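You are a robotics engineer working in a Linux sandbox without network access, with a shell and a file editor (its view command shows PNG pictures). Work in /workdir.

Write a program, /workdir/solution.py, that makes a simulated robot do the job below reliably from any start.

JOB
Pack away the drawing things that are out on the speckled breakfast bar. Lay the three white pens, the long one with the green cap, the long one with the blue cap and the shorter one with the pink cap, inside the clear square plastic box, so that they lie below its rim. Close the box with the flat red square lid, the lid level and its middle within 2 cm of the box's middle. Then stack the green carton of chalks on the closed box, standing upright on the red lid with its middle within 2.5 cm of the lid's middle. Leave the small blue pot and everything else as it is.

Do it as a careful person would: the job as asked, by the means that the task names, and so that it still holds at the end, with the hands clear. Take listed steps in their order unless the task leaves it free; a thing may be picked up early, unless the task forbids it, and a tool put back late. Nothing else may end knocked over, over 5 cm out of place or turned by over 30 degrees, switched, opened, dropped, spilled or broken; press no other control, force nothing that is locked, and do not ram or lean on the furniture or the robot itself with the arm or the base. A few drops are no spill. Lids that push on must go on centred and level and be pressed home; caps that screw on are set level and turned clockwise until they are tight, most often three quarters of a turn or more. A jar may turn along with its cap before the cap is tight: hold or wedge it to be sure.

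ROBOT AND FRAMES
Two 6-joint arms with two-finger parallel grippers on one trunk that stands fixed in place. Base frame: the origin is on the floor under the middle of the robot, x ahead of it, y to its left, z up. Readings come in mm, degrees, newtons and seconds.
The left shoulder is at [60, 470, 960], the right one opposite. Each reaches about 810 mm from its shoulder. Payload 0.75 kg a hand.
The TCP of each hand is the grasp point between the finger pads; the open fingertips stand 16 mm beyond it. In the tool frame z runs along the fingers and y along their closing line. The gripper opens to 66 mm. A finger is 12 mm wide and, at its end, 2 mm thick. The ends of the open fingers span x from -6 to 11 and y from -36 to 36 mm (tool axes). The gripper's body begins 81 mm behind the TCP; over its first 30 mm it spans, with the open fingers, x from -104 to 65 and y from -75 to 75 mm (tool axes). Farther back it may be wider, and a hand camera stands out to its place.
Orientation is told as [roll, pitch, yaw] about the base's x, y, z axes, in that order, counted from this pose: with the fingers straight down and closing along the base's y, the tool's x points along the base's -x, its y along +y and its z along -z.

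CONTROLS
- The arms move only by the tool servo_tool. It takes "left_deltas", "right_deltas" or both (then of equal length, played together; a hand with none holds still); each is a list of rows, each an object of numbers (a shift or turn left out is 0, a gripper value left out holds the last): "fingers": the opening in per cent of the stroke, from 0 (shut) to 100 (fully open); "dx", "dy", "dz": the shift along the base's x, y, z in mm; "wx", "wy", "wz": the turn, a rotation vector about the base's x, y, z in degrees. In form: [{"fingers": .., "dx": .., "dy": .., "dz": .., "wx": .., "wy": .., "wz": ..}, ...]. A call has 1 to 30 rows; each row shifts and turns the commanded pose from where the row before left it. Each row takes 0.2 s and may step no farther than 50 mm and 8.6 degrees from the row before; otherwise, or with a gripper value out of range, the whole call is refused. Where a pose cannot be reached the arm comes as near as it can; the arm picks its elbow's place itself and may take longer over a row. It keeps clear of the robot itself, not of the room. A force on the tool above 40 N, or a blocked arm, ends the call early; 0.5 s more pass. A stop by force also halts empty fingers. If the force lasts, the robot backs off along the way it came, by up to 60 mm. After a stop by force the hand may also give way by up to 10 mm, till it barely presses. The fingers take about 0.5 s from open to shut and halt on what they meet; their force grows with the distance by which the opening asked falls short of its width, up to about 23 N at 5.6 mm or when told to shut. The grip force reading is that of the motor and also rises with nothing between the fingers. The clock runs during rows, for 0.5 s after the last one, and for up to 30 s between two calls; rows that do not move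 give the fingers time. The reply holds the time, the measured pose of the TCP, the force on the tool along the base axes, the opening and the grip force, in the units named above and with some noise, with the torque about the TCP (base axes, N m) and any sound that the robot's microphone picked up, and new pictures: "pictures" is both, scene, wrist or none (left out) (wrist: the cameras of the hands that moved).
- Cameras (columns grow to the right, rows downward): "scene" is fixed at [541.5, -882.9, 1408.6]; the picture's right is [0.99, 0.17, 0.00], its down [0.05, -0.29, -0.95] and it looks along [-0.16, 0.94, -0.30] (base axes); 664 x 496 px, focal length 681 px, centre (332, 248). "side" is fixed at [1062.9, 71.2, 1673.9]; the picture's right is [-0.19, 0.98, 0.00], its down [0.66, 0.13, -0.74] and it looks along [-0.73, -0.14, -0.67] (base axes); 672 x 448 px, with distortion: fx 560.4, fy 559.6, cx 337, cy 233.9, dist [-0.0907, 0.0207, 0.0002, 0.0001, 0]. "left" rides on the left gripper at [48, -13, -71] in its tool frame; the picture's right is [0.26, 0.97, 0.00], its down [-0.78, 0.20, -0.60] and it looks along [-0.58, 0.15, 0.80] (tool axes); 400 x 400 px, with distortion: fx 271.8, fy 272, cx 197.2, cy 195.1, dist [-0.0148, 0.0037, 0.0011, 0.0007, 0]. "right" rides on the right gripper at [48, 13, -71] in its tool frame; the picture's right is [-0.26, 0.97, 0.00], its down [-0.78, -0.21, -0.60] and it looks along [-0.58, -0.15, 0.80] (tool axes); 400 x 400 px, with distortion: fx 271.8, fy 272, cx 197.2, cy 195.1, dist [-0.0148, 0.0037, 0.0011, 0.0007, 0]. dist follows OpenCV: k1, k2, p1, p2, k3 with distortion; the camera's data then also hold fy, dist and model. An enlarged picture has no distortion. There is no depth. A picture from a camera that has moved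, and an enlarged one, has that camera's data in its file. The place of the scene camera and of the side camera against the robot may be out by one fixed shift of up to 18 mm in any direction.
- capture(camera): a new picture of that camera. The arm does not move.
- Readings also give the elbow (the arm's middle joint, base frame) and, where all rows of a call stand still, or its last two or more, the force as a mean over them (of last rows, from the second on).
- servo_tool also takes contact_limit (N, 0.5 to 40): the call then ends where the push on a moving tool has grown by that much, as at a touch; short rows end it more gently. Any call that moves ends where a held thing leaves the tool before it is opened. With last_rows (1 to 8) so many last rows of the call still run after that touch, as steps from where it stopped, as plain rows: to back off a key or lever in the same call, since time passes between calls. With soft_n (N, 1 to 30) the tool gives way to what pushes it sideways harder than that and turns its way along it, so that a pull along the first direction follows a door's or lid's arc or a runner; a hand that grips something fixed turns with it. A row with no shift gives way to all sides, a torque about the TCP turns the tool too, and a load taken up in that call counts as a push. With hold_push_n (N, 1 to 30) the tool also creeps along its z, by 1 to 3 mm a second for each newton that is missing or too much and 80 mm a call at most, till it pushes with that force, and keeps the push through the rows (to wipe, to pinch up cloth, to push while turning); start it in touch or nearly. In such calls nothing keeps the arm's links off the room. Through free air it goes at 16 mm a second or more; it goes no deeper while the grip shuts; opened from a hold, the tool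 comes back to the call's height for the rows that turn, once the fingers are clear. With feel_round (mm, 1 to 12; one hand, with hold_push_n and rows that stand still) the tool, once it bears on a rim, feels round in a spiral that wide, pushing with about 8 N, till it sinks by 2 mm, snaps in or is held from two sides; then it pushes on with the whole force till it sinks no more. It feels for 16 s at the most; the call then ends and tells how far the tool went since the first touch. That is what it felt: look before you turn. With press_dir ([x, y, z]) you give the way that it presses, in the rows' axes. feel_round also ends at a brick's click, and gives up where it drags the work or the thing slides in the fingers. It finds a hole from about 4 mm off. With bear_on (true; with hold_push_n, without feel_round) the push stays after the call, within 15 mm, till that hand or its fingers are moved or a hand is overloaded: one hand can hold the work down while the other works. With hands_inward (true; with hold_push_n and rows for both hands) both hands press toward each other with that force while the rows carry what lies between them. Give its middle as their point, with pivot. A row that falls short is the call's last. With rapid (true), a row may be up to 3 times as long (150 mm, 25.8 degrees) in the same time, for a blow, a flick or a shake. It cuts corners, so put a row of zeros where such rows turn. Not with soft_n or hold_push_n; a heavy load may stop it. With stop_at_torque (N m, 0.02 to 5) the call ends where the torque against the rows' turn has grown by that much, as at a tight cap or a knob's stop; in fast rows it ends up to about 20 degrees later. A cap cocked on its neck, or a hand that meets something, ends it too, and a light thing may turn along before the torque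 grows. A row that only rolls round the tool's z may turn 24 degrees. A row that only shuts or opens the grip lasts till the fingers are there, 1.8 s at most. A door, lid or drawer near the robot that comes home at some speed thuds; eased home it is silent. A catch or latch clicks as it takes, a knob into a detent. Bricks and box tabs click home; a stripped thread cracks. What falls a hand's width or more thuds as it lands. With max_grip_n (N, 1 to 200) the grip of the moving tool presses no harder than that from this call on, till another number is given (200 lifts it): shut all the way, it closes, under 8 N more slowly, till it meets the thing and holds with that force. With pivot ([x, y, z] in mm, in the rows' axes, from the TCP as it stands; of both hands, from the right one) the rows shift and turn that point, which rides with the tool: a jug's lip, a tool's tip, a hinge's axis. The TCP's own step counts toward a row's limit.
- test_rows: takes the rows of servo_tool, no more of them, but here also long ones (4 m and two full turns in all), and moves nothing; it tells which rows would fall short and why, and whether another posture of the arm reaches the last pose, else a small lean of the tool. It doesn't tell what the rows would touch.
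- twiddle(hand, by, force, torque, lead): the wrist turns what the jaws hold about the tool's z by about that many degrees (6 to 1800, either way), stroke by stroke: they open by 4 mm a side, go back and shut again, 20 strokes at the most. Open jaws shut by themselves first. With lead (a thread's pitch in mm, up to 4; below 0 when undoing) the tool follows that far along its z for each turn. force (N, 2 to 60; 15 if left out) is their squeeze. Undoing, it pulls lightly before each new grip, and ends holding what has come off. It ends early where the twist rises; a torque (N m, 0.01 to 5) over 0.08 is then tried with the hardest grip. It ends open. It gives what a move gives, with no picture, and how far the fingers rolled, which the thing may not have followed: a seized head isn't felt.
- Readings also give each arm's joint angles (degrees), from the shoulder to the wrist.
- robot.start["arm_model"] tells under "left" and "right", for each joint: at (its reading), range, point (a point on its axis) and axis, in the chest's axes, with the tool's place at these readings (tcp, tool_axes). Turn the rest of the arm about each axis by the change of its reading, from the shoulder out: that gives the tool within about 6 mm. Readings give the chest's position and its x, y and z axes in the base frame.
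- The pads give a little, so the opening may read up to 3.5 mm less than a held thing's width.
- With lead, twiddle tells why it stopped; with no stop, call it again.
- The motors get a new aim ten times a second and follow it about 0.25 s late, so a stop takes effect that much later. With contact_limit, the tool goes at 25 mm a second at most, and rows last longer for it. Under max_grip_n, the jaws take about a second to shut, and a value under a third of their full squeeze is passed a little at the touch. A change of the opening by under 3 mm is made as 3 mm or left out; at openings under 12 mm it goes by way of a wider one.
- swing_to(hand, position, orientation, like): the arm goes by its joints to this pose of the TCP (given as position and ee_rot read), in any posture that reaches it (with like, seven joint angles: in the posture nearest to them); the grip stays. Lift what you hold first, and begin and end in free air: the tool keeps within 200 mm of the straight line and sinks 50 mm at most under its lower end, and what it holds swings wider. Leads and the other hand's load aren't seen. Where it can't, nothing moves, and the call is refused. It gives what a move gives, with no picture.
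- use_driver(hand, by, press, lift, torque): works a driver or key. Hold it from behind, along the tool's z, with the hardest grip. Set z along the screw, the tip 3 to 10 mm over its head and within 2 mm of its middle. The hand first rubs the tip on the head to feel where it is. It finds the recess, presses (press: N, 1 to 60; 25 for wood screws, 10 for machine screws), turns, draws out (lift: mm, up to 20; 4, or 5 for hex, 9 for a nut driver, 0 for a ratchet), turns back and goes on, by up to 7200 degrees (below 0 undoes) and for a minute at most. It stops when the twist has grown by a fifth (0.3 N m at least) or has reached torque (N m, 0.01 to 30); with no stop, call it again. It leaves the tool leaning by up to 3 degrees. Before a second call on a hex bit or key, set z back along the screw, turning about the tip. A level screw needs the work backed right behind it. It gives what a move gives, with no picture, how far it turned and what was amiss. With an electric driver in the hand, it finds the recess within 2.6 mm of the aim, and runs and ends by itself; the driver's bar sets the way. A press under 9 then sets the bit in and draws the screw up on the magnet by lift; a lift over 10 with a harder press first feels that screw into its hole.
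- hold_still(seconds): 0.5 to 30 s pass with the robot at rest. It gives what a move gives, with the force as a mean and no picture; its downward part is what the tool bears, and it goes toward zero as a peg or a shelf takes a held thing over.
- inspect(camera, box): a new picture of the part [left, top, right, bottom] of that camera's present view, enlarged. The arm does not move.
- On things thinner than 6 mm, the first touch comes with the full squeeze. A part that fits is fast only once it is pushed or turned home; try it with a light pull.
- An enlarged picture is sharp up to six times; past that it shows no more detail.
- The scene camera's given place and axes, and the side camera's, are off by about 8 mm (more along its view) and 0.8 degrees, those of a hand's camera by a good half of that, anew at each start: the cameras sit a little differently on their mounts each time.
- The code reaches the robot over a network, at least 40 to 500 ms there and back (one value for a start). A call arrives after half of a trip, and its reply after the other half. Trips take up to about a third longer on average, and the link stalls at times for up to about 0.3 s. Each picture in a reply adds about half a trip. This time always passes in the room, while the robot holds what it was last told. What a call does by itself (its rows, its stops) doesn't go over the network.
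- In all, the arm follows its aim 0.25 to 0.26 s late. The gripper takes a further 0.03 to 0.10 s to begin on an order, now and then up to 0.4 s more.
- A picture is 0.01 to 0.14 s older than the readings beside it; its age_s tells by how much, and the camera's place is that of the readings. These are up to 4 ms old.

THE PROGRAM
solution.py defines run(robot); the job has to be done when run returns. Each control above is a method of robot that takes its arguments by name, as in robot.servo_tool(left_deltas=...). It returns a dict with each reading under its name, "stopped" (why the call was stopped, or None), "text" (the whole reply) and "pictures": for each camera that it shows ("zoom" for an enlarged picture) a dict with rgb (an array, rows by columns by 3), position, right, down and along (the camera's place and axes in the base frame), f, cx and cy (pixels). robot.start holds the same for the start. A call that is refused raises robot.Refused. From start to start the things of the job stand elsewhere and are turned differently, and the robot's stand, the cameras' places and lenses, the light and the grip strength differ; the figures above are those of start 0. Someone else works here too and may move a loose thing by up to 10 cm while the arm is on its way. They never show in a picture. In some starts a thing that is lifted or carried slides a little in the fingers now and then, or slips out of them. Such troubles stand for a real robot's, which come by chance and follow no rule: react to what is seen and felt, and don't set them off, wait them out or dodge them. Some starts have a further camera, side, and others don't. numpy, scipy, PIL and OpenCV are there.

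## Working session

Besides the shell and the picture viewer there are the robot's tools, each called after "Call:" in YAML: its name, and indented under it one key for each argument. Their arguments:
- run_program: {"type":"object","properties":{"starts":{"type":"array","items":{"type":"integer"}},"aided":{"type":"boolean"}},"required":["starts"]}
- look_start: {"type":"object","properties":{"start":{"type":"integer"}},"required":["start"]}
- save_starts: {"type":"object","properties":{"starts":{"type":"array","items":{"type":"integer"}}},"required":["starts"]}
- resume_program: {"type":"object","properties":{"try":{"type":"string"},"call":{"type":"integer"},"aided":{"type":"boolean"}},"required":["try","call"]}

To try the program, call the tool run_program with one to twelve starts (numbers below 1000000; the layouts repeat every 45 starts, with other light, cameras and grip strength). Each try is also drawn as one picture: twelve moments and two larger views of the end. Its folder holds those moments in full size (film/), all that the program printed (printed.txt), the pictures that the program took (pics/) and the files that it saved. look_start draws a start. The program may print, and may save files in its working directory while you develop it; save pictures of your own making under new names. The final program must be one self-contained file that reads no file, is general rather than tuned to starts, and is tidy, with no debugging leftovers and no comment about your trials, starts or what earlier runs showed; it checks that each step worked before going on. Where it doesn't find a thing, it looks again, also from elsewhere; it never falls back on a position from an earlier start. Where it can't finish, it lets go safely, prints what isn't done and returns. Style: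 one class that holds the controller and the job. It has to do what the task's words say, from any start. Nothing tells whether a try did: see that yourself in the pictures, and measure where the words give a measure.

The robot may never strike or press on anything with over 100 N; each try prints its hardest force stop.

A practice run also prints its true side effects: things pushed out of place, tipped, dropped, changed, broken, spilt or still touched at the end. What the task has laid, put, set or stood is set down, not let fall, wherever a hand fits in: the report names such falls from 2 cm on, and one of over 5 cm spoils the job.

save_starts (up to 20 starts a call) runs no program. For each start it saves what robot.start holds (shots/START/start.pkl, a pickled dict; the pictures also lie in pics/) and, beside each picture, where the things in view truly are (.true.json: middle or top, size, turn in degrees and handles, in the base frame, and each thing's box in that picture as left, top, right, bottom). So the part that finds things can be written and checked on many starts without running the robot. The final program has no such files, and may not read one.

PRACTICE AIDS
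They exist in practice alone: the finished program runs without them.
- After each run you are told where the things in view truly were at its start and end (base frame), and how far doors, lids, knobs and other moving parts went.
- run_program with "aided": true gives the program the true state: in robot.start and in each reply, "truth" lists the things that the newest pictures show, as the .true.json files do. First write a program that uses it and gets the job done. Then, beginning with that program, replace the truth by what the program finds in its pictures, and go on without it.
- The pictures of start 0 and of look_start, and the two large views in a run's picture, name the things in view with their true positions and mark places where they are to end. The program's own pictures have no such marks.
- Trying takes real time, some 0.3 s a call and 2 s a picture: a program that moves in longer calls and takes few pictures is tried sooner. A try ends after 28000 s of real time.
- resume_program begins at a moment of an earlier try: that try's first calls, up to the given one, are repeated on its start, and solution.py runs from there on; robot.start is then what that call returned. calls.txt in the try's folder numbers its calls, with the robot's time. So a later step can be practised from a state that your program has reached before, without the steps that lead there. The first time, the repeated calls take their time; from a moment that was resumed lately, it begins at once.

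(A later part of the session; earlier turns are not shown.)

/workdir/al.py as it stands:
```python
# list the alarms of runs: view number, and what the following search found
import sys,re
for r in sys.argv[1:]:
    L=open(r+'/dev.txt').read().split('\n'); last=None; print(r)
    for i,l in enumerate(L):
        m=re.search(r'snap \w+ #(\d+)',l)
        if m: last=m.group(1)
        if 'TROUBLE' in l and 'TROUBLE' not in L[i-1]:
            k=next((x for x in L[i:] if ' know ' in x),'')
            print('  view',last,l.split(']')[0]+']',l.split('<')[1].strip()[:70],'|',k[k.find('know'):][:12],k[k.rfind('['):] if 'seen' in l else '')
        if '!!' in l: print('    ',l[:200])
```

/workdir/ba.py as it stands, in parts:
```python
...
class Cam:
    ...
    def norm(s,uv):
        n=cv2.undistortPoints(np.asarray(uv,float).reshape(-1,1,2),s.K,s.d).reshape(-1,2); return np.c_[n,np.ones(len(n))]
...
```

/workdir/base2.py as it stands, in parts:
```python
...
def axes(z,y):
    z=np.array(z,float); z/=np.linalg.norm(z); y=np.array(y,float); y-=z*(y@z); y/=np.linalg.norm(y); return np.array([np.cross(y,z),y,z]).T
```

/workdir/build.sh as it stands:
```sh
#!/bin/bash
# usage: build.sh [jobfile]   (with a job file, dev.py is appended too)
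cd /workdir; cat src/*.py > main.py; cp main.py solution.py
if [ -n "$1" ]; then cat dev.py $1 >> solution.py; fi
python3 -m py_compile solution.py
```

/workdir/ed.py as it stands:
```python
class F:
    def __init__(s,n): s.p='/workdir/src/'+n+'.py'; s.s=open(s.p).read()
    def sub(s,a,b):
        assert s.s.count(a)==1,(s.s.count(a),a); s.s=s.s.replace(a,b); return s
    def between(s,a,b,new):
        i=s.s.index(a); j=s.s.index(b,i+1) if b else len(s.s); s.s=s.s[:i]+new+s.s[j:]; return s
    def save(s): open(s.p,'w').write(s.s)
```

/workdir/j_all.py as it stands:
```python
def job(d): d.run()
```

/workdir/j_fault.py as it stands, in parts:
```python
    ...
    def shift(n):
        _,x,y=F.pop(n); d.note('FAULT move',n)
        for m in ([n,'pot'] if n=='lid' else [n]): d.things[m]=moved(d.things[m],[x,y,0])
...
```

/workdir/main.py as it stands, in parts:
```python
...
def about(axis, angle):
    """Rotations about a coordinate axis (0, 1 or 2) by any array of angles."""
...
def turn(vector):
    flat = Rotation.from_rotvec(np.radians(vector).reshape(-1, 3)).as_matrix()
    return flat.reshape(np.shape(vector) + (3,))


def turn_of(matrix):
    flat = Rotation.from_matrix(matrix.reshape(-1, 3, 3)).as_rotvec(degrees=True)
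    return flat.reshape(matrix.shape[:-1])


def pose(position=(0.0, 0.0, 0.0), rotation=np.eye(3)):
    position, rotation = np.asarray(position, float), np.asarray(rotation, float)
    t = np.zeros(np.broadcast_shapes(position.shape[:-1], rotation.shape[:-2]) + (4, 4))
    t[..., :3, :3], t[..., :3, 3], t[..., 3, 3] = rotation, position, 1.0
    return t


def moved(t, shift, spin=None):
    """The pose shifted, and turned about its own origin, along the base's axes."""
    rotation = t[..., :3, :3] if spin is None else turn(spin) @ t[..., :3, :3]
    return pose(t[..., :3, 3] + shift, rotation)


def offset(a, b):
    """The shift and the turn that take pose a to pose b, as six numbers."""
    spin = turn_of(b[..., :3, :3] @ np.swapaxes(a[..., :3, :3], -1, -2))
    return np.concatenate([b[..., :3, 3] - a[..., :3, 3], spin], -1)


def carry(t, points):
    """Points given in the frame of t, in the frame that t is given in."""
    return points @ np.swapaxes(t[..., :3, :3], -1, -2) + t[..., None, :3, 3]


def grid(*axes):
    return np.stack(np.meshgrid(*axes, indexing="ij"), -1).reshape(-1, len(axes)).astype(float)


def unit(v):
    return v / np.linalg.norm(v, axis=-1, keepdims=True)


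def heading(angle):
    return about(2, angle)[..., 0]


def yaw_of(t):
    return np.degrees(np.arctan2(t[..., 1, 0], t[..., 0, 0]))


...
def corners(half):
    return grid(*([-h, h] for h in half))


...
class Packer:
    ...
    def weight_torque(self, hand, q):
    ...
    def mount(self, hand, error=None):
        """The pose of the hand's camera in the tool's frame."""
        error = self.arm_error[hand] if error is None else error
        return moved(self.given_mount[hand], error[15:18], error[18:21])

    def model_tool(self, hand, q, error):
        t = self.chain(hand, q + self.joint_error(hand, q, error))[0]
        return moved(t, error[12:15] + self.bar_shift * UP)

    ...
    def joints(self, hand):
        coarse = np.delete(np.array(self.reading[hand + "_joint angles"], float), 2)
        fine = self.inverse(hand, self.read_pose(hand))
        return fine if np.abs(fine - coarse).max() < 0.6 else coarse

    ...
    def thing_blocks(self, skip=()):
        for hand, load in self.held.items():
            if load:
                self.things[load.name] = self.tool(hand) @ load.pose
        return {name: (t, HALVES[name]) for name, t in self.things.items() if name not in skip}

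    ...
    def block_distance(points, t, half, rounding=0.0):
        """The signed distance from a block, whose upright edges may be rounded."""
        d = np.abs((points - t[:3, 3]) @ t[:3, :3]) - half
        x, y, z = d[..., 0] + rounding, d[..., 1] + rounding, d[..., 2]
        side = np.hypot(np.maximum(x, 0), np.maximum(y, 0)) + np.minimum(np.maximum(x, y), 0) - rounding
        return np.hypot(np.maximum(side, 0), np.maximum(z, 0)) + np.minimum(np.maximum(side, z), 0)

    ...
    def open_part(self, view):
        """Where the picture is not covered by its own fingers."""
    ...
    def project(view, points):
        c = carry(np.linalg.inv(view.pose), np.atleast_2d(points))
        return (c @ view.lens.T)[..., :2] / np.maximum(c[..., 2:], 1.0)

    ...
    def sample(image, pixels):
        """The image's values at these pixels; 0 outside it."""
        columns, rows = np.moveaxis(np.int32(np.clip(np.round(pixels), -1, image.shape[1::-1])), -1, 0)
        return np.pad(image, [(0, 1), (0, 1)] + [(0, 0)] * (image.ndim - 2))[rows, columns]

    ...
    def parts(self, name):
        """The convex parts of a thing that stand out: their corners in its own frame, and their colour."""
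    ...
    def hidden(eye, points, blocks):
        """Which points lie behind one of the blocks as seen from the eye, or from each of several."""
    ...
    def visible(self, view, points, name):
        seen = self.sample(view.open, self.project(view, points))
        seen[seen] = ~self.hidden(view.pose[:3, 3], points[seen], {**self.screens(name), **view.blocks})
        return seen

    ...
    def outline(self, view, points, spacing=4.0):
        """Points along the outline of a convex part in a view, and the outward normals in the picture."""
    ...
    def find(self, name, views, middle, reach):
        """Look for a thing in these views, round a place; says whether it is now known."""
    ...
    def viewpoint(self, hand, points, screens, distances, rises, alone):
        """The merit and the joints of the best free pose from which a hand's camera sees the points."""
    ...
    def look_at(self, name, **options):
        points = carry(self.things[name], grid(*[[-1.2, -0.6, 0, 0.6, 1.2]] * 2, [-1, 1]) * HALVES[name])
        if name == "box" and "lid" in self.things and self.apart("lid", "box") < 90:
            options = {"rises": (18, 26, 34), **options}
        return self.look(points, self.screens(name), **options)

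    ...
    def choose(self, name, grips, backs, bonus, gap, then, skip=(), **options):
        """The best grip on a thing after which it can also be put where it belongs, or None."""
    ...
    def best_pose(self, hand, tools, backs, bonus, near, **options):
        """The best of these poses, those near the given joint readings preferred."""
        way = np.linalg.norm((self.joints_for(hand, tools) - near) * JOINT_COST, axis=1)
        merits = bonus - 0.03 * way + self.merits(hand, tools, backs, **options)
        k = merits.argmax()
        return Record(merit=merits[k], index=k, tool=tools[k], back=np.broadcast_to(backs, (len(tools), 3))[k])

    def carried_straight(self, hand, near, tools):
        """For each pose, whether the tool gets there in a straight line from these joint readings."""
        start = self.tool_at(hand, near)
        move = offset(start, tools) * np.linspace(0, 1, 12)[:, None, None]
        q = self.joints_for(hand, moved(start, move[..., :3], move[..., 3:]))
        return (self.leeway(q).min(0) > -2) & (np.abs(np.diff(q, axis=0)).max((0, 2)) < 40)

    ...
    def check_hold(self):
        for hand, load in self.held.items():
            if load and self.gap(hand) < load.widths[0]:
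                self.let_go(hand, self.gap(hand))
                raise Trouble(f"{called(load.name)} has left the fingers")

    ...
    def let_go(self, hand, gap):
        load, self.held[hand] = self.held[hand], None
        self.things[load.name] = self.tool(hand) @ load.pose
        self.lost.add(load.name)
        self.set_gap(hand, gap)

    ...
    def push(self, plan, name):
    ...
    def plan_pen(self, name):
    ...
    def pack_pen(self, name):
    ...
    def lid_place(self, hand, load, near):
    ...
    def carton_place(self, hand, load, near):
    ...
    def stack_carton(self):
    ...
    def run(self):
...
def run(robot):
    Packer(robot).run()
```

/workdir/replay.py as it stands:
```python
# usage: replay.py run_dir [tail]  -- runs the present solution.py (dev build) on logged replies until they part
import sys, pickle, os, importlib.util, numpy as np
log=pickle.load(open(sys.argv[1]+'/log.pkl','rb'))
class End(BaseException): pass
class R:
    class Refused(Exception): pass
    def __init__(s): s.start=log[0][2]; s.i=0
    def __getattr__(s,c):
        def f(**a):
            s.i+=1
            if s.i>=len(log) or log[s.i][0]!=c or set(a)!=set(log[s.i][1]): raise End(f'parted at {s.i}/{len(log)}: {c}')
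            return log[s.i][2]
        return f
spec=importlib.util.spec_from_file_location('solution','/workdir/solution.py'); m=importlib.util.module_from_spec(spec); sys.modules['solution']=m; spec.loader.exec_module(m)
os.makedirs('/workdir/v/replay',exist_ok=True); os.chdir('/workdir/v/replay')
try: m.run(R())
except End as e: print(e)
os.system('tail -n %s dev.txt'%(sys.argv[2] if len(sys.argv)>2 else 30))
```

View /workdir/runs/015_start49/film.png

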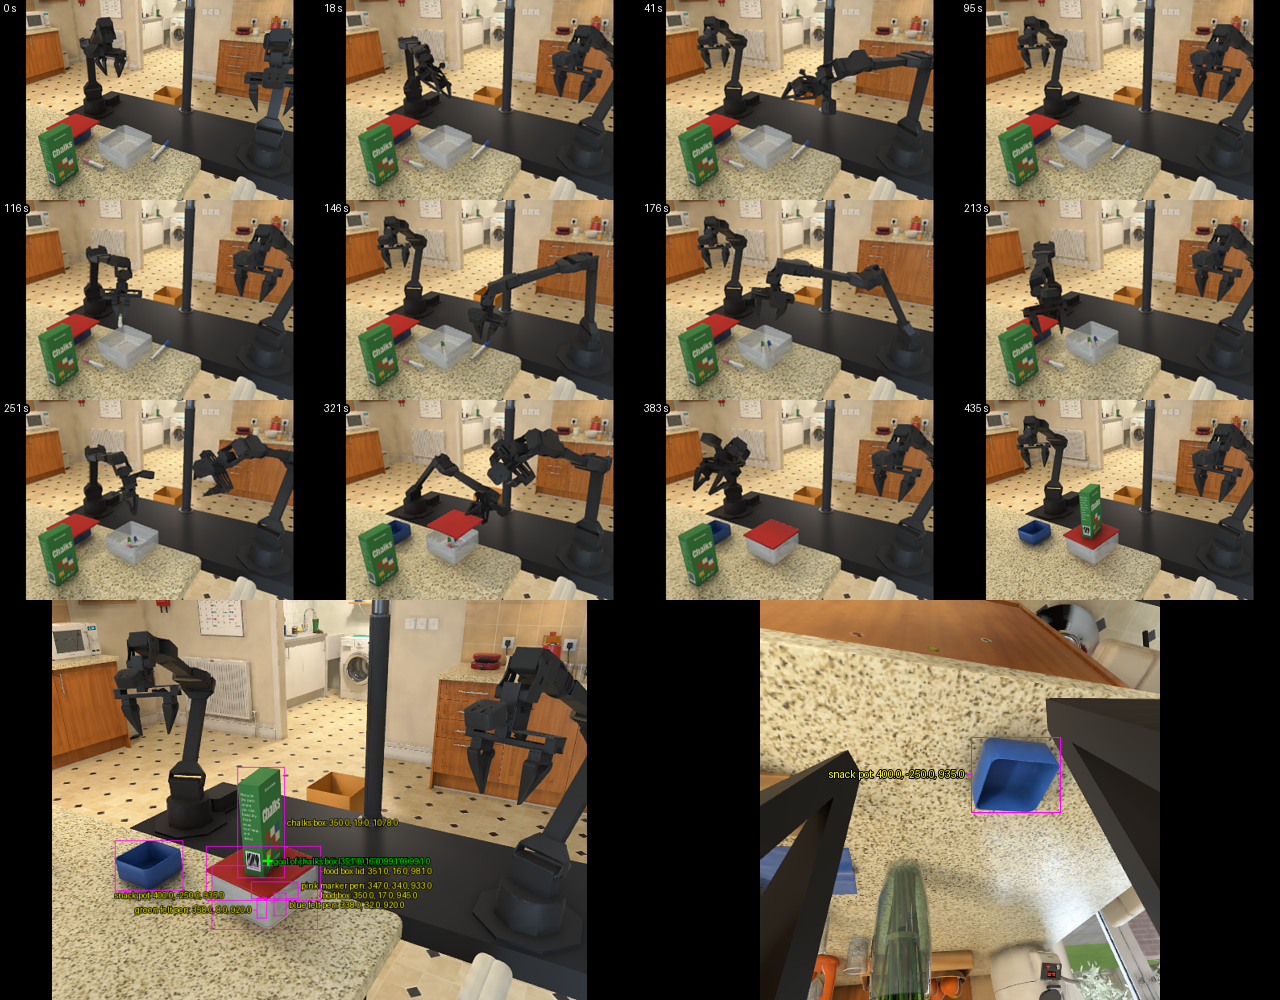

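Call:
run_program:
  starts: [45,50,51,56,57,60]

```text
start 45: the program ran to its end; ended at 393 s after 196 calls; force stops 0; side effects: none; picture: runs/016_start45/film.png
truly, at the start (base frame, mm): green felt pen middle [362.0, 70.0, 916.0], turned 90.0 degrees; food box middle [398.0, 181.0, 945.0], turned 98.0 degrees; blue felt pen middle [362.0, 320.0, 916.0], turned 90.0 degrees; pink marker pen middle [550.0, 152.0, 917.0], turned 0.0 degrees; food box lid middle [450.0, -50.0, 966.0], turned 0.0 degrees; chalks box middle [655.0, 96.0, 1000.0], turned 0.0 degrees; dumpling press lever middle [430.0, -539.0, 1023.0], turned to 105.0 degrees (shut 0.0, open 105.0); dumpling press middle [430.0, -642.0, 935.0], turned 0.0 degrees; lettuce heart middle [564.0, -474.0, 942.0], turned 0.0 degrees; lettuce heart middle [571.0, -416.0, 940.0], turned 3.0 degrees; salad board middle [565.0, -440.0, 915.0], turned 0.0 degrees; snack pot middle [450.0, -50.0, 935.0], turned 0.0 degrees; filled dumpling wrapper middle [600.0, -605.0, 931.0], turned 0.0 degrees; blue-sprig dumpling plate middle [600.0, -640.0, 919.0], turned 86.0 degrees; filled dumpling wrapper middle [600.0, -675.0, 931.0], turned 0.0 degrees
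truly, at the end (base frame, mm): green felt pen middle [393.0, 186.0, 920.0], turned 144.0 degrees; food box middle [398.0, 181.0, 945.0], turned 98.0 degrees; blue felt pen middle [408.0, 175.0, 931.0], turned 47.0 degrees; pink marker pen middle [421.0, 168.0, 942.0], turned -41.0 degrees; food box lid middle [395.0, 180.0, 981.0], turned 9.0 degrees; chalks box middle [396.0, 178.0, 1078.0], turned 31.0 degrees; dumpling press lever middle [430.0, -539.0, 1023.0], turned to 105.0 degrees (shut 0.0, open 105.0); dumpling press middle [430.0, -642.0, 935.0], turned 0.0 degrees; lettuce heart middle [564.0, -474.0, 942.0], turned 0.0 degrees; lettuce heart middle [571.0, -416.0, 940.0], turned 3.0 degrees; salad board middle [565.0, -440.0, 915.0], turned 0.0 degrees
truly, parts that move: dumpling press lever turns from 0 (shut) to 105 (open) degrees: 105 at the start, 105 to 105 on the way, 105 at the end; near bar stool seat turns from -180 (shut) to 180 (open) degrees: -0 at the start, -0 to -0 on the way, -0 at the end
The pens are in the box, the lid is on and the carton stands on it.

start 50: the program ran to its end; ended at 384 s after 194 calls; force stops 0; side effects: none; picture: runs/016_start50/film.png
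truly, at the start (base frame, mm): green felt pen middle [362.0, -180.0, 916.0], turned 90.0 degrees; food box middle [417.0, -40.0, 945.0], turned -175.0 degrees; blue felt pen middle [362.0, 70.0, 916.0], turned 90.0 degrees; pink marker pen middle [550.0, -98.0, 917.0], turned 0.0 degrees; food box lid middle [450.0, -300.0, 966.0], turned 0.0 degrees; chalks box middle [674.0, -122.0, 1000.0], turned 0.0 degrees; snack pot middle [450.0, -300.0, 935.0], turned 0.0 degrees
truly, at the end (base frame, mm): green felt pen middle [415.0, -41.0, 920.0], turned 56.0 degrees; food box middle [417.0, -40.0, 945.0], turned -175.0 degrees; blue felt pen middle [432.0, -25.0, 930.0], turned 139.0 degrees; pink marker pen middle [435.0, -15.0, 942.0], turned 42.0 degrees; food box lid middle [417.0, -39.0, 981.0], turned 5.0 degrees; chalks box middle [416.0, -36.0, 1078.0], turned -10.0 degrees; snack pot middle [450.0, -300.0, 935.0], turned 0.0 degrees
truly, parts that move: near bar stool seat turns from -180 (shut) to 180 (open) degrees: -0 at the start, -0 to -0 on the way, -0 at the end
The pens are in the box, the lid is on and the carton stands on it.

start 51: the program ran to its end; ended at 375 s after 189 calls; force stops 0; side effects: none; picture: runs/016_start51/film.png
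truly, at the start (base frame, mm): green felt pen middle [312.0, -180.0, 916.0], turned 90.0 degrees; food box middle [361.0, -37.0, 945.0], turned 81.0 degrees; blue felt pen middle [312.0, 70.0, 916.0], turned 90.0 degrees; pink marker pen middle [500.0, -98.0, 917.0], turned 0.0 degrees; food box lid middle [400.0, -300.0, 966.0], turned 0.0 degrees; chalks box middle [667.0, -99.0, 1000.0], turned 0.0 degrees; snack pot middle [400.0, -300.0, 935.0], turned 0.0 degrees
truly, at the end (base frame, mm): green felt pen middle [361.0, -36.0, 920.0], turned 126.0 degrees; food box middle [361.0, -37.0, 945.0], turned 81.0 degrees; blue felt pen middle [378.0, -29.0, 933.0], turned -138.0 degrees; pink marker pen middle [378.0, -89.0, 929.0], turned 102.0 degrees; food box lid middle [362.0, -38.0, 981.0], turned -9.0 degrees; chalks box middle [362.0, -34.0, 1078.0], turned -10.0 degrees; snack pot middle [400.0, -300.0, 935.0], turned 0.0 degrees; dumpling press lever middle [380.0, -789.0, 1023.0], turned to 105.0 degrees (shut 0.0, open 105.0)
truly, parts that move: dumpling press lever turns from 0 (shut) to 105 (open) degrees: 105 at the start, 105 to 105 on the way, 105 at the end; near bar stool seat turns from -180 (shut) to 180 (open) degrees: -0 at the start, -0 to -0 on the way, -0 at the end
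The pens are in the box, the lid is on and the carton stands on it.

start 56: the program ran to its end; ended at 451 s after 219 calls; force stops 0; side effects: none; picture: runs/016_start56/film.png
truly, at the start (base frame, mm): green felt pen middle [362.0, 70.0, 916.0], turned 90.0 degrees; food box middle [436.0, 178.0, 945.0], turned 172.0 degrees; blue felt pen middle [362.0, 320.0, 916.0], turned 90.0 degrees; pink marker pen middle [550.0, 152.0, 917.0], turned 0.0 degrees; food box lid middle [450.0, -50.0, 966.0], turned 0.0 degrees; chalks box middle [726.0, 160.0, 1000.0], turned 0.0 degrees; dumpling press lever middle [430.0, -539.0, 1023.0], turned to 105.0 degrees (shut 0.0, open 105.0); dumpling press middle [430.0, -642.0, 935.0], turned 0.0 degrees; lettuce heart middle [564.0, -474.0, 942.0], turned 0.0 degrees; lettuce heart middle [571.0, -416.0, 940.0], turned 3.0 degrees; salad board middle [565.0, -440.0, 915.0], turned 0.0 degrees; filled dumpling wrapper middle [600.0, -605.0, 931.0], turned 0.0 degrees; blue-sprig dumpling plate middle [600.0, -640.0, 919.0], turned 86.0 degrees; filled dumpling wrapper middle [600.0, -675.0, 931.0], turned 0.0 degrees; snack pot middle [450.0, -50.0, 935.0], turned 0.0 degrees
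truly, at the end (base frame, mm): green felt pen middle [426.0, 170.0, 920.0], turned 125.0 degrees; food box middle [414.0, 181.0, 945.0], turned 172.0 degrees; blue felt pen middle [419.0, 186.0, 933.0], turned 29.0 degrees; pink marker pen middle [462.0, 178.0, 940.0], turned -30.0 degrees; food box lid middle [411.0, 179.0, 981.0], turned -9.0 degrees; chalks box middle [410.0, 176.0, 1078.0], turned 30.0 degrees; dumpling press lever middle [430.0, -539.0, 1023.0], turned to 105.0 degrees (shut 0.0, open 105.0); dumpling press middle [430.0, -642.0, 935.0], turned 0.0 degrees; lettuce heart middle [564.0, -474.0, 942.0], turned 0.0 degrees; lettuce heart middle [571.0, -416.0, 940.0], turned 3.0 degrees; salad board middle [565.0, -440.0, 915.0], turned 0.0 degrees
truly, parts that move: dumpling press lever turns from 0 (shut) to 105 (open) degrees: 105 at the start, 105 to 105 on the way, 105 at the end; near bar stool seat turns from -180 (shut) to 180 (open) degrees: -0 at the start, -0 to -0 on the way, -0 at the end
Trouble: not seen where expected: the blue pen.
The pens are in the box, the lid is on and the carton stands on it.

start 57: the program ran to its end; ended at 413 s after 217 calls; force stops 0; side effects: none; picture: runs/016_start57/film.png
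truly, at the start (base frame, mm): green felt pen middle [362.0, -230.0, 916.0], turned 90.0 degrees; food box middle [451.0, -113.0, 945.0], turned -90.0 degrees; blue felt pen middle [362.0, 20.0, 916.0], turned 90.0 degrees; pink marker pen middle [550.0, -148.0, 917.0], turned 0.0 degrees; food box lid middle [450.0, -350.0, 966.0], turned 0.0 degrees; chalks box middle [521.0, -239.0, 1000.0], turned 0.0 degrees; snack pot middle [450.0, -350.0, 935.0], turned 0.0 degrees
truly, at the end (base frame, mm): green felt pen middle [412.0, -112.0, 920.0], turned 136.0 degrees; food box middle [410.0, -112.0, 945.0], turned -89.0 degrees; blue felt pen middle [417.0, -116.0, 933.0], turned 46.0 degrees; pink marker pen middle [436.0, -132.0, 941.0], turned -25.0 degrees; food box lid middle [410.0, -113.0, 981.0], turned 1.0 degrees; chalks box middle [407.0, -109.0, 1078.0], turned 18.0 degrees; snack pot middle [450.0, -350.0, 935.0], turned 0.0 degrees
truly, parts that move: near bar stool seat turns from -180 (shut) to 180 (open) degrees: -0 at the start, -0 to -0 on the way, -0 at the end
The pens are in the box, the lid is on and the carton stands on it.

start 60: the program ran to its end; ended at 392 s after 196 calls; force stops 0; side effects: none; picture: runs/016_start60/film.png
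truly, at the start (base frame, mm): green felt pen middle [312.0, -180.0, 916.0], turned 90.0 degrees; food box middle [366.0, -52.0, 945.0], turned -164.0 degrees; blue felt pen middle [312.0, 70.0, 916.0], turned 90.0 degrees; pink marker pen middle [500.0, -98.0, 917.0], turned 0.0 degrees; food box lid middle [400.0, -300.0, 966.0], turned 0.0 degrees; chalks box middle [677.0, -102.0, 1000.0], turned 0.0 degrees; snack pot middle [400.0, -300.0, 935.0], turned 0.0 degrees; bunch of chrysanthemums middle [690.0, -431.0, 1142.0], turned 0.0 degrees; tall glass vase middle [700.0, -440.0, 1027.0], turned 0.0 degrees
truly, at the end (base frame, mm): green felt pen middle [361.0, -58.0, 920.0], turned 72.0 degrees; food box middle [366.0, -52.0, 945.0], turned -164.0 degrees; blue felt pen middle [372.0, -47.0, 932.0], turned 155.0 degrees; pink marker pen middle [384.0, -24.0, 940.0], turned 58.0 degrees; food box lid middle [365.0, -53.0, 981.0], turned 16.0 degrees; chalks box middle [364.0, -51.0, 1078.0], turned -19.0 degrees; snack pot middle [400.0, -300.0, 935.0], turned 0.0 degrees; dumpling press lever middle [380.0, -789.0, 1023.0], turned to 105.0 degrees (shut 0.0, open 105.0)
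truly, parts that move: dumpling press lever turns from 0 (shut) to 105 (open) degrees: 105 at the start, 105 to 105 on the way, 105 at the end; near bar stool seat turns from -180 (shut) to 180 (open) degrees: -0 at the start, -0 to -0 on the way, -0 at the end
The pens are in the box, the lid is on and the carton stands on it.
```

```bash
cd /workdir && python3 al.py runs/016_* && ls runs/016_start45 && cat runs/016_start45/calls.txt | head -5 && awk 'length>120' main.py | wc -l && awk 'length>120 {print FILENAME": "FNR": "length}' src/*.py
```

```text
runs/016_start45
runs/016_start50
runs/016_start51
runs/016_start56
  view 25 [66 t150 w427] review TROUBLE not seen where expected: the blue pen | know blue [4 [ 63.3 -39.7  -0.   -0.    0.    0.2]
runs/016_start57
runs/016_start60
calls.txt
dev.txt
film
film.png
log.pkl
pics
printed.txt
solution.py
state.pkl
1 2.5 s servo_tool
2 6.5 s servo_tool
3 6.6 s capture
4 9.5 s servo_tool
5 9.6 s capture
20
src/b_kin.py: 312: 123
src/c_map.py: 169: 123
src/d_find.py: 44: 121
src/d_find.py: 296: 125
src/d_find.py: 308: 121
src/d_find.py: 353: 122
src/e_job.py: 14: 123
src/e_job.py: 27: 123
src/e_job.py: 198: 123
src/e_job.py: 202: 122
src/e_job.py: 214: 129
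src/e_job.py: 223: 122
src/e_job.py: 225: 122
src/e_job.py: 234: 136
src/f_lid.py: 12: 121
src/f_lid.py: 52: 122
src/f_lid.py: 106: 121
src/g_carton.py: 13: 126
src/g_carton.py: 30: 122
src/g_carton.py: 117: 129
```

```bash
cd /workdir && python3 - <<'EOF'
import ast,re,collections
src=open('main.py').read(); t=ast.parse(src)
names=collections.Counter(re.findall(r'[A-Za-z_]\w*',src))
defs=[n.name for n in ast.walk(t) if isinstance(n,ast.FunctionDef)]
tops=[x.id for n in t.body if isinstance(n,ast.Assign) for tg in n.targets for x in ast.walk(tg) if isinstance(x,ast.Name)]
print('used once:',[d for d in defs+tops if names[d]<2])
print('no docstring:',[(n.name,n.end_lineno-n.lineno) for n in ast.walk(t) if isinstance(n,ast.FunctionDef) and not ast.get_docstring(n)])
for f in ast.walk(t):
    if isinstance(f,ast.FunctionDef):
        st={x.id for x in ast.walk(f) if isinstance(x,ast.Name) and isinstance(x.ctx,ast.Store)}|{a.arg for a in f.args.args}
        ld={x.id for x in ast.walk(f) if isinstance(x,ast.Name) and isinstance(x.ctx,ast.Load)}
        u=st-ld-{'_','self'}
        if u: print('unused in',f.name,u)
EOF
awk 'length>120 {print FILENAME":"FNR": "$0}' src/*.py; python3 -m pyflakes main.py 2>&1 | head; python3 -m pycodestyle --version 2>&1 | head -1
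```

```text
used once: ['__init__', 'PLUG']
no docstring: [('called', 1), ('turn', 2), ('turn_of', 2), ('pose', 4), ('grid', 1), ('unit', 1), ('heading', 1), ('yaw_of', 1), ('levelled', 1), ('wrap', 1), ('ramp', 1), ('corners', 1), ('blur', 1), ('shrink', 1), ('run', 1), ('__init__', 24), ('weight_torque', 9), ('model_tool', 2), ('read_pose', 2), ('joints', 3), ('tool', 1), ('gap', 1), ('thing_blocks', 4), ('rod_distance', 3), ('call', 6), ('rest', 2), ('set_gap', 3), ('camera_pose', 2), ('lens', 2), ('project', 2), ('map_points', 1), ('visible', 3), ('apart', 1), ('look_at', 4), ('search_lost', 5), ('holder', 1), ('check_hold', 4), ('let_go', 4), ('push', 20), ('plan_pen', 12), ('pack_pen', 28), ('note_packed', 2), ('closed', 3), ('lid_place', 8), ('carton_seat', 1), ('stacked', 3), ('carton_on_lid', 1), ('carton_place', 8), ('stack_carton', 22), ('run', 15), ('path_through', 13), ('add', 2)]
src/b_kin.py:312:         shifts = self.random.uniform([-130, -60, 0], [20, 60, 190], (180, 1, 3)) * self.random.uniform(0.2, 1, (180, 1, 1))
src/c_map.py:169:             for start, run in (([-1.9, 0, 0], [9.9, 0, 0]), ([-1.9, 0, 0], [-14.5, 4, -40]), ([8, 2, 0], [3.3, 6.6, -16])):
src/d_find.py:44:             plate = [corners([LID / 2 - inset, LID / 2 - inset, rise]) for inset, rise in ((0.6, 2.2), (2.6, PLATE / 2))]
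src/d_find.py:296:         seen = self.sample(self.open_part(eye), self.project(eye, points)) & ~self.hidden(cameras[:, :3, 3], points, screens)
src/d_find.py:308:         options = [(*self.viewpoint(hand, points, screens, distances, rises, alone and not self.held[OTHER[hand]]), hand)
src/d_find.py:353:             on_rim = self.find(name, views, self.things["box"][:2, 3], BOX) and self.things[name][2, 3] > BAR + BOX_HEIGHT
src/e_job.py:14:         ease = 0.3 * np.minimum(leeway, 12) - 0.008 * np.minimum(q[..., 2].min(0) - 55, 0) ** 2 - 0.01 * np.abs(q[0, :, 3])
src/e_job.py:27:             if len(tried[hand]) >= (10 if best else 30) or any(np.abs(offset(t, grips[k])).max() < 9 for t in tried[hand]):
src/e_job.py:198:         grip = np.c_[np.full(len(axes), FINGER_MIDDLE), np.zeros(len(axes)), TIP + (radius - 0.8 + lowest) / axes[:, 2, 2]]
src/e_job.py:202:         plans = [self.choose(name, grips, backs, bonus + extra, gap, self.pen_place, skip=["box"] * int(on_rim), low=True)
src/e_job.py:214:         pens = pose(box[:3, 3] + (level @ np.c_[along, lane, rise][..., None])[..., 0], level @ about(1, pitch) @ about(0, roll))
src/e_job.py:223:             bonus += 0.6 * np.minimum(self.block_distance(line, self.things[other], HALVES[other]).min(1) - radius - 7, 0)
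src/e_job.py:225:         return self.best_pose(hand, tools[hopeful], 115 * UP, bonus[fits][hopeful], near, gap=22.0, low=True, inside=True,
src/e_job.py:234:             walls = np.vstack([carry(goal, grid(np.linspace(-1, 1, 9), np.linspace(-1, 1, 9), [-1, 0, 1]) * HALVES["box"] * 0.97), rim])
src/f_lid.py:12:         return abs(lid[2, 3] + HALVES["lid"][2] - BAR - BOX_HEIGHT - PLATE) < 1.9 and lid[2, 2] > np.cos(np.radians(1.2))
src/f_lid.py:52:         place = self.best_pose(hand, tools, backs, bonus - 9 * ~self.carried_straight(hand, near, tools), near, **options)
src/f_lid.py:106:         spot = np.r_[(lid[:3, 3] + (abs(shift[axis]) + 0.5 - distance - LID / 2) * direction)[:2], BAR + BOX_HEIGHT + 13]
src/g_carton.py:13:         lean, skew, flip, depth, aside = grid(np.arange(-90, 91, 7.5), [-12, -6, 0, 6, 12], [0, 180], [24, 45], [0, 12, 24]).T
src/g_carton.py:30:         place = self.best_pose(hand, tools, backs, bonus - 9 * ~self.carried_straight(hand, near, tools), near, **options)
src/g_carton.py:117:         print(f"Not done: {'; '.join(left)}." if left else "The pens are in the box, the lid is on and the carton stands on it.")
python3.13: No module named pyflakes
python3.13: No module named pycodestyle
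```

```bash
cd /workdir && cp -r src /workdir/v/src_016 && cat > /tmp/e3.py <<'EOF'
from ed import F
def doc(f,head,text):
    i=f.s.index(head); assert f.s.count(head)==1,head
    j=f.s.index(':\n',i)+2; ind=len(f.s[j:])-len(f.s[j:].lstrip(' '))
    f.s=f.s[:j]+' '*ind+'"""'+text+'"""\n'+f.s[j:]
f=F('a_head')
f.between('HANDS = ','class Trouble','''HANDS = ("left", "right")
MIRROR = {"left": -1.0, "right": 1.0}
OTHER = {"left": "right", "right": "left"}
UP = np.array([0.0, 0.0, 1.0])
ROUNDS, RETRIES = 50, 4

# The arms: links, working ranges, and the degrees by which friction and weight (per N m) hold a joint back.
TOOL_DOWN = np.diag([-1.0, 1.0, -1.0])
TOOL_IN_FLANGE = np.array([[0.0, 0.0, 1.0], [0.0, 1.0, 0.0], [-1.0, 0.0, 0.0]])
UPPER_ARM, ELBOW_OFFSET, FOREARM, WRIST = 300.0, 59.55, 300.0, 199.7
JOINT_LOW = np.array([-160.0, -70.0, 24.0, -168.0, 14.0, -168.0])
JOINT_HIGH = np.array([160.0, 64.0, 166.0, 168.0, 120.0, 168.0])
JOINT_COST = np.array([1.0, 1.0, 0.8, 0.5, 0.6, 0.35])
REST = np.array([25.0, -38.0, 102.0, 0.0, 105.0, 0.0])
FRICTION = np.array([0.17, 0.5, 0.4, 0.1, 0.22, 0.2])
FRICTION_PER_TORQUE = np.array([0.0, 0.085, 0.0, 0.0, 0.0, 0.0])
SAG = np.array([0.0, 0.21, 0.1, 0.7, 0.5, 0.0])
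STROKE, TIP, FINGER_MIDDLE = 66.0, 16.0, 3.0

# The bar, its map (one cell a mm), and the part of it that the hands can work on.
BAR = 910.0
MAP_ORIGIN, MAP_SHAPE, PATCH = np.array([150.0, -700.0]), (800, 1300), 13
WORK_MIDDLE, WORK_REACH = np.array([520.0, 0.0]), np.array([280.0, 470.0])

# The things. A pen has a length, a width and its cap's length; the lid is a plate with a plug under it.
PENS = {"green": (135.0, 13.0, 38.0), "blue": (135.0, 13.0, 38.0), "pink": (96.0, 14.0, 27.0)}
BOX, BOX_HEIGHT, BOX_WALL, BOX_CORNER, BOX_TAPER = 150.0, 70.0, 3.0, 11.5, 3.5
LID, PLATE, PLUG_DEPTH = 156.0, 7.5, 5.5
POT, POT_HEIGHT = 100.0, 50.0
CARTON = np.array([88.0, 39.0, 180.0])
THINGS = ("lid", "carton", "box", *PENS)
HALVES = {"box": np.array([BOX, BOX, BOX_HEIGHT]) / 2, "lid": np.array([LID, LID, PLATE + PLUG_DEPTH]) / 2,
          "pot": np.array([POT, POT, POT_HEIGHT]) / 2, "carton": CARTON / 2,
          **{name: np.array([length, width, width]) / 2 for name, (length, width, _) in PENS.items()}}

# How deep the lid is pinched, how it slopes with its plug on the rim, and the carton's squeeze in N.
LID_BITE, LID_SLOPE, CARTON_GRIP = 22.0, 2.4, 12.0

# How a fitted thing may shift and turn, and by how many pixels (mean, spread) a colour spills over its outline.
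LEVEL, LOOSE = np.diag([1, 1, 0.001, 0.001, 0.001, 0.7]), np.diag([1, 1, 0.7, 0.6, 0.6, 0.7])
IN_GRIP = np.diag([10.0, 1.5, 10.0, 2.0, 8.0, 1.5])
SWELL = {"red": (-0.4, 0.2), "white": (0.6, 0.6)}


''')
f.sub('''def called(name):''','''SETBACKS = (Trouble, ValueError, cv2.error)


def called(name):''')
doc(f,'def turn(vector)','Rotation matrices from rotation vectors.')
doc(f,'def turn_of(matrix)','Rotation vectors from rotation matrices.')
doc(f,'def grid(*axes)','Every combination of the given values, one a row.')
f.save()

f=F('b_kin')
f.sub('''        shifts = self.random.uniform([-130, -60, 0], [20, 60, 190], (180, 1, 3)) * self.random.uniform(0.2, 1, (180, 1, 1))
''','''        shifts = self.random.uniform([-130, -60, 0], [20, 60, 190], (180, 1, 3))
        shifts *= self.random.uniform(0.2, 1, (180, 1, 1))
''')
doc(f,'def weight_torque(',"The torque in N m that the arm's own weight puts on each joint.")
doc(f,'def model_tool(',"The tool's pose for these errors of the arm: of its joints (12), its foot (3) and its camera (6).")
doc(f,'def joints(self',"The six joint readings, refined from the tool's reading, which is told more finely.")
doc(f,'def thing_blocks(','Name -> pose and half sizes of the known things; a held one is where its hand is.')
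f.save()

f=F('c_map')
f.sub('''            for start, run in (([-1.9, 0, 0], [9.9, 0, 0]), ([-1.9, 0, 0], [-14.5, 4, -40]), ([8, 2, 0], [3.3, 6.6, -16])):
''','''            for start, run in edges:
''').sub('''        eye, found = Record(pose=self.mount(hand), lens=own[0].lens), []
''','''        eye, found = Record(pose=self.mount(hand), lens=own[0].lens), []
        edges = ([-1.9, 0, 0], [9.9, 0, 0]), ([-1.9, 0, 0], [-14.5, 4, -40]), ([8, 2, 0], [3.3, 6.6, -16])
''').save()

f=F('d_find')
f.sub('''            plate = [corners([LID / 2 - inset, LID / 2 - inset, rise]) for inset, rise in ((0.6, 2.2), (2.6, PLATE / 2))]
''','''            bevel = (LID / 2 - 0.6, 2.2), (LID / 2 - 2.6, PLATE / 2)
            plate = [corners([reach, reach, rise]) for reach, rise in bevel]
''')
f.sub('''        seen = self.sample(self.open_part(eye), self.project(eye, points)) & ~self.hidden(cameras[:, :3, 3], points, screens)
''','''        seen = self.sample(self.open_part(eye), self.project(eye, points))
        seen &= ~self.hidden(cameras[:, :3, 3], points, screens)
''')
f.sub('''        options = [(*self.viewpoint(hand, points, screens, distances, rises, alone and not self.held[OTHER[hand]]), hand)
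                   for hand in hands if not self.held[hand]]
''','''        alone = alone and not any(self.held.values())
        options = [(*self.viewpoint(hand, points, screens, distances, rises, alone), hand)
                   for hand in hands if not self.held[hand]]
''').sub('''        if alone and not self.held[OTHER[hand]]:
''','''        if alone:
''')
f.sub('''            on_rim = self.find(name, views, self.things["box"][:2, 3], BOX) and self.things[name][2, 3] > BAR + BOX_HEIGHT
''','''            on_rim = self.find(name, views, self.things["box"][:2, 3], BOX) and self.on_rim(name)
''')
f.sub('''    def review(self, view, target=None):''','''    def on_rim(self, name):
        return bool(self.things[name][2, 3] > BAR + BOX_HEIGHT)

    def review(self, view, target=None):''')
doc(f,'def visible(self','Which points of a thing the view shows past the fingers, the other arm and the other things.')
doc(f,'def look_at(self','Take a picture of a thing from a new place; the box from low down if the lid is over it.')
f.save()

f=F('e_job')
f.sub('''        ease = 0.3 * np.minimum(leeway, 12) - 0.008 * np.minimum(q[..., 2].min(0) - 55, 0) ** 2 - 0.01 * np.abs(q[0, :, 3])
''','''        stretch = np.minimum(q[..., 2].min(0) - 55, 0)
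        ease = 0.3 * np.minimum(leeway, 12) - 0.008 * stretch ** 2 - 0.01 * np.abs(q[0, :, 3])
''')
f.sub('''            if len(tried[hand]) >= (10 if best else 30) or any(np.abs(offset(t, grips[k])).max() < 9 for t in tried[hand]):
''','''            enough = len(tried[hand]) >= (10 if best else 30)
            if enough or any(np.abs(offset(t, grips[k])).max() < 9 for t in tried[hand]):
''')
f.sub('''        grip = np.c_[np.full(len(axes), FINGER_MIDDLE), np.zeros(len(axes)), TIP + (radius - 0.8 + lowest) / axes[:, 2, 2]]
''','''        grip = [FINGER_MIDDLE, 0, TIP] + np.outer((radius - 0.8 + lowest) / axes[:, 2, 2], UP)
''')
f.sub('''        backs, on_rim = -60 * unit(axes[:, :, 2] - 0.4 * UP), t[2, 3] > BAR + BOX_HEIGHT
        plans = [self.choose(name, grips, backs, bonus + extra, gap, self.pen_place, skip=["box"] * int(on_rim), low=True)
''','''        backs, skip = -60 * unit(axes[:, :, 2] - 0.4 * UP), ["box"] * self.on_rim(name)
        plans = [self.choose(name, grips, backs, bonus + extra, gap, self.pen_place, skip, low=True)
''')
f.sub('''        pens = pose(box[:3, 3] + (level @ np.c_[along, lane, rise][..., None])[..., 0], level @ about(1, pitch) @ about(0, roll))
''','''        pens = pose(box[:3, 3], level) @ pose(np.c_[along, lane, rise], about(1, pitch) @ about(0, roll))
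''')
f.sub('''        for other in self.packed:
            line = carry(pens, np.outer(np.linspace(-reach, reach, 9), [1, 0, 0]))
            bonus += 0.6 * np.minimum(self.block_distance(line, self.things[other], HALVES[other]).min(1) - radius - 7, 0)
''','''        line = carry(pens, np.outer(np.linspace(-reach, reach, 9), [1, 0, 0]))
        for other in self.packed:
            between = self.block_distance(line, self.things[other], HALVES[other]).min(1) - radius
            bonus += 0.6 * np.minimum(between - 7, 0)
''')
f.sub('''near, gap=22.0, low=True, inside=True,
                              load=load, skip=self.packed)''','''near,
                              gap=22.0, low=True, inside=True, load=load, skip=self.packed)''')
f.between('''        box, options = self.things["box"], []''','''            if (np.linalg.norm(self.box_pushed''','''        box, options = self.things["box"], []
        span = np.linspace(-0.97, 0.97, 9)
        body = np.vstack([grid(span, span, span[::4]) * HALVES["box"], self.parts("box")[0][0]])
        others = self.thing_blocks(["box", *self.packed]).values()
        for side, distance in grid([0, 90, 180, 270], [22, 40]):
            direction = heading(yaw_of(box) + side)
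            goal = moved(box, distance * direction)
''')
f.sub('all(self.block_distance(walls, *block).min() > 10 for block in others)','all(self.block_distance(carry(goal, body), *block).min() > 10 for block in others)')
doc(f,'def check_hold(self','Raises Trouble if the fingers have shut on where their load was.')
doc(f,'def let_go(self','Open the fingers; the load counts as lost until it has been seen again.')
doc(f,'def push(self','Come down behind a thing, seeing that it is still there, push it along and lift off.')
doc(f,'def plan_pen(self','The best way to take a pen across its barrel, the fingertips just clear of what it lies on.')
doc(f,'def pack_pen(self','Take a pen, lay it on the floor of the box and see that it is there.')
f.save()

f=F('f_lid')
f.sub('''        return abs(lid[2, 3] + HALVES["lid"][2] - BAR - BOX_HEIGHT - PLATE) < 1.9 and lid[2, 2] > np.cos(np.radians(1.2))
''','''        top = lid[2, 3] + HALVES["lid"][2] - BAR
        return abs(top - BOX_HEIGHT - PLATE) < 1.9 and lid[2, 2] > np.cos(np.radians(1.2))
''')
f.sub('''        place = self.best_pose(hand, tools, backs, bonus - 9 * ~self.carried_straight(hand, near, tools), near, **options)
''','''        bonus -= 9 * ~self.carried_straight(hand, near, tools)
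        place = self.best_pose(hand, tools, backs, bonus, near, **options)
''')
f.sub('''        spot = np.r_[(lid[:3, 3] + (abs(shift[axis]) + 0.5 - distance - LID / 2) * direction)[:2], BAR + BOX_HEIGHT + 13]
''','''        spot = np.r_[lid[:2, 3] - (LID / 2 + 0.5 * abs(miss[5])) * direction[:2], BAR + BOX_HEIGHT + 13]
''')
doc(f,'def lid_place(self',"The best side and slope from which to lay the held lid on the box's rim.")
f.save()

f=F('g_carton')
f.sub('''        lean, skew, flip, depth, aside = grid(np.arange(-90, 91, 7.5), [-12, -6, 0, 6, 12], [0, 180], [24, 45], [0, 12, 24]).T
''','''        lean, skew, flip, depth, aside = grid(np.arange(-90, 91, 7.5), [-12, -6, 0, 6, 12], [0, 180],
                                              [24, 45], [0, 12, 24]).T
''')
f.sub('''        place = self.best_pose(hand, tools, backs, bonus - 9 * ~self.carried_straight(hand, near, tools), near, **options)
''','''        bonus -= 9 * ~self.carried_straight(hand, near, tools)
        place = self.best_pose(hand, tools, backs, bonus, near, **options)
''')
f.sub('''        print(f"Not done: {'; '.join(left)}." if left else "The pens are in the box, the lid is on and the carton stands on it.")
''','''        if left:
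            print(f"Not done: {'; '.join(left)}.")
        else:
            print("The pens are in the box, the lid is on and the carton stands on it.")

''')
f.sub('except (Trouble, ValueError, cv2.error) as trouble:','except SETBACKS as trouble:').sub('''                except Trouble as trouble:''','''                except SETBACKS as trouble:''')
doc(f,'def carton_place(self','The best turn in which to stand the held carton on the lid.')
doc(f,'def stack_carton(self','Take the carton gently, stand it on the middle of the lid and see where it stands.')
doc(f,'def run(self','Work until the job is done or the same trouble keeps coming, then clear off and report.')
f.save()
EOF
python3 /tmp/e3.py && ./build.sh j_all.py && awk 'length>120 {print FILENAME":"FNR": "$0}' src/*.py
python3 - <<'EOF'
s=open('/workdir/replay.py').read()
if 'WORST' not in s:
    s=s.replace("            return log[s.i][2]\n","""            for k,v in a.items():
                if k.endswith('_deltas'):
                    o=log[s.i][1][k]
                    e=99. if len(o)!=len(v) else max(abs(x[n]-y.get(n,99)) for x,y in zip(v,o) for n in x)
                    if e>WORST[0]: WORST[:]=[e,s.i]
            return log[s.i][2]
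""").replace("class End","WORST=[0,0]\nclass End").replace("os.system(","print('worst difference of rows',WORST)\nos.system(")
    open('/workdir/replay.py','w').write(s)
EOF
timeout 550 python3 replay.py runs/016_start56 3
```

```text
[218 t444 w42]    snap left #71 True [ 0.2 -0.1 -0.1 -0.   0.1 -0. ] q [  56    5   53  -32   96 -143]
[218 t444 w42]    know carton [ 408.6  178.9 1077.5] yaw 30.0 tilt 0.0 [  -0.1   -3.3    0.    -0.     0.  -178.7]
[218 t444 w42]  > finish
Trouble: not seen where expected: the blue pen.
The pens are in the box, the lid is on and the carton stands on it.
worst difference of rows [4.547473508864641e-13, 86]
```

```bash
cd /workdir && timeout 550 python3 replay.py runs/016_start57 1
```

```text
[215 t405 w35]  > finish
The pens are in the box, the lid is on and the carton stands on it.
worst difference of rows [2.2737367544323206e-13, 75]
```

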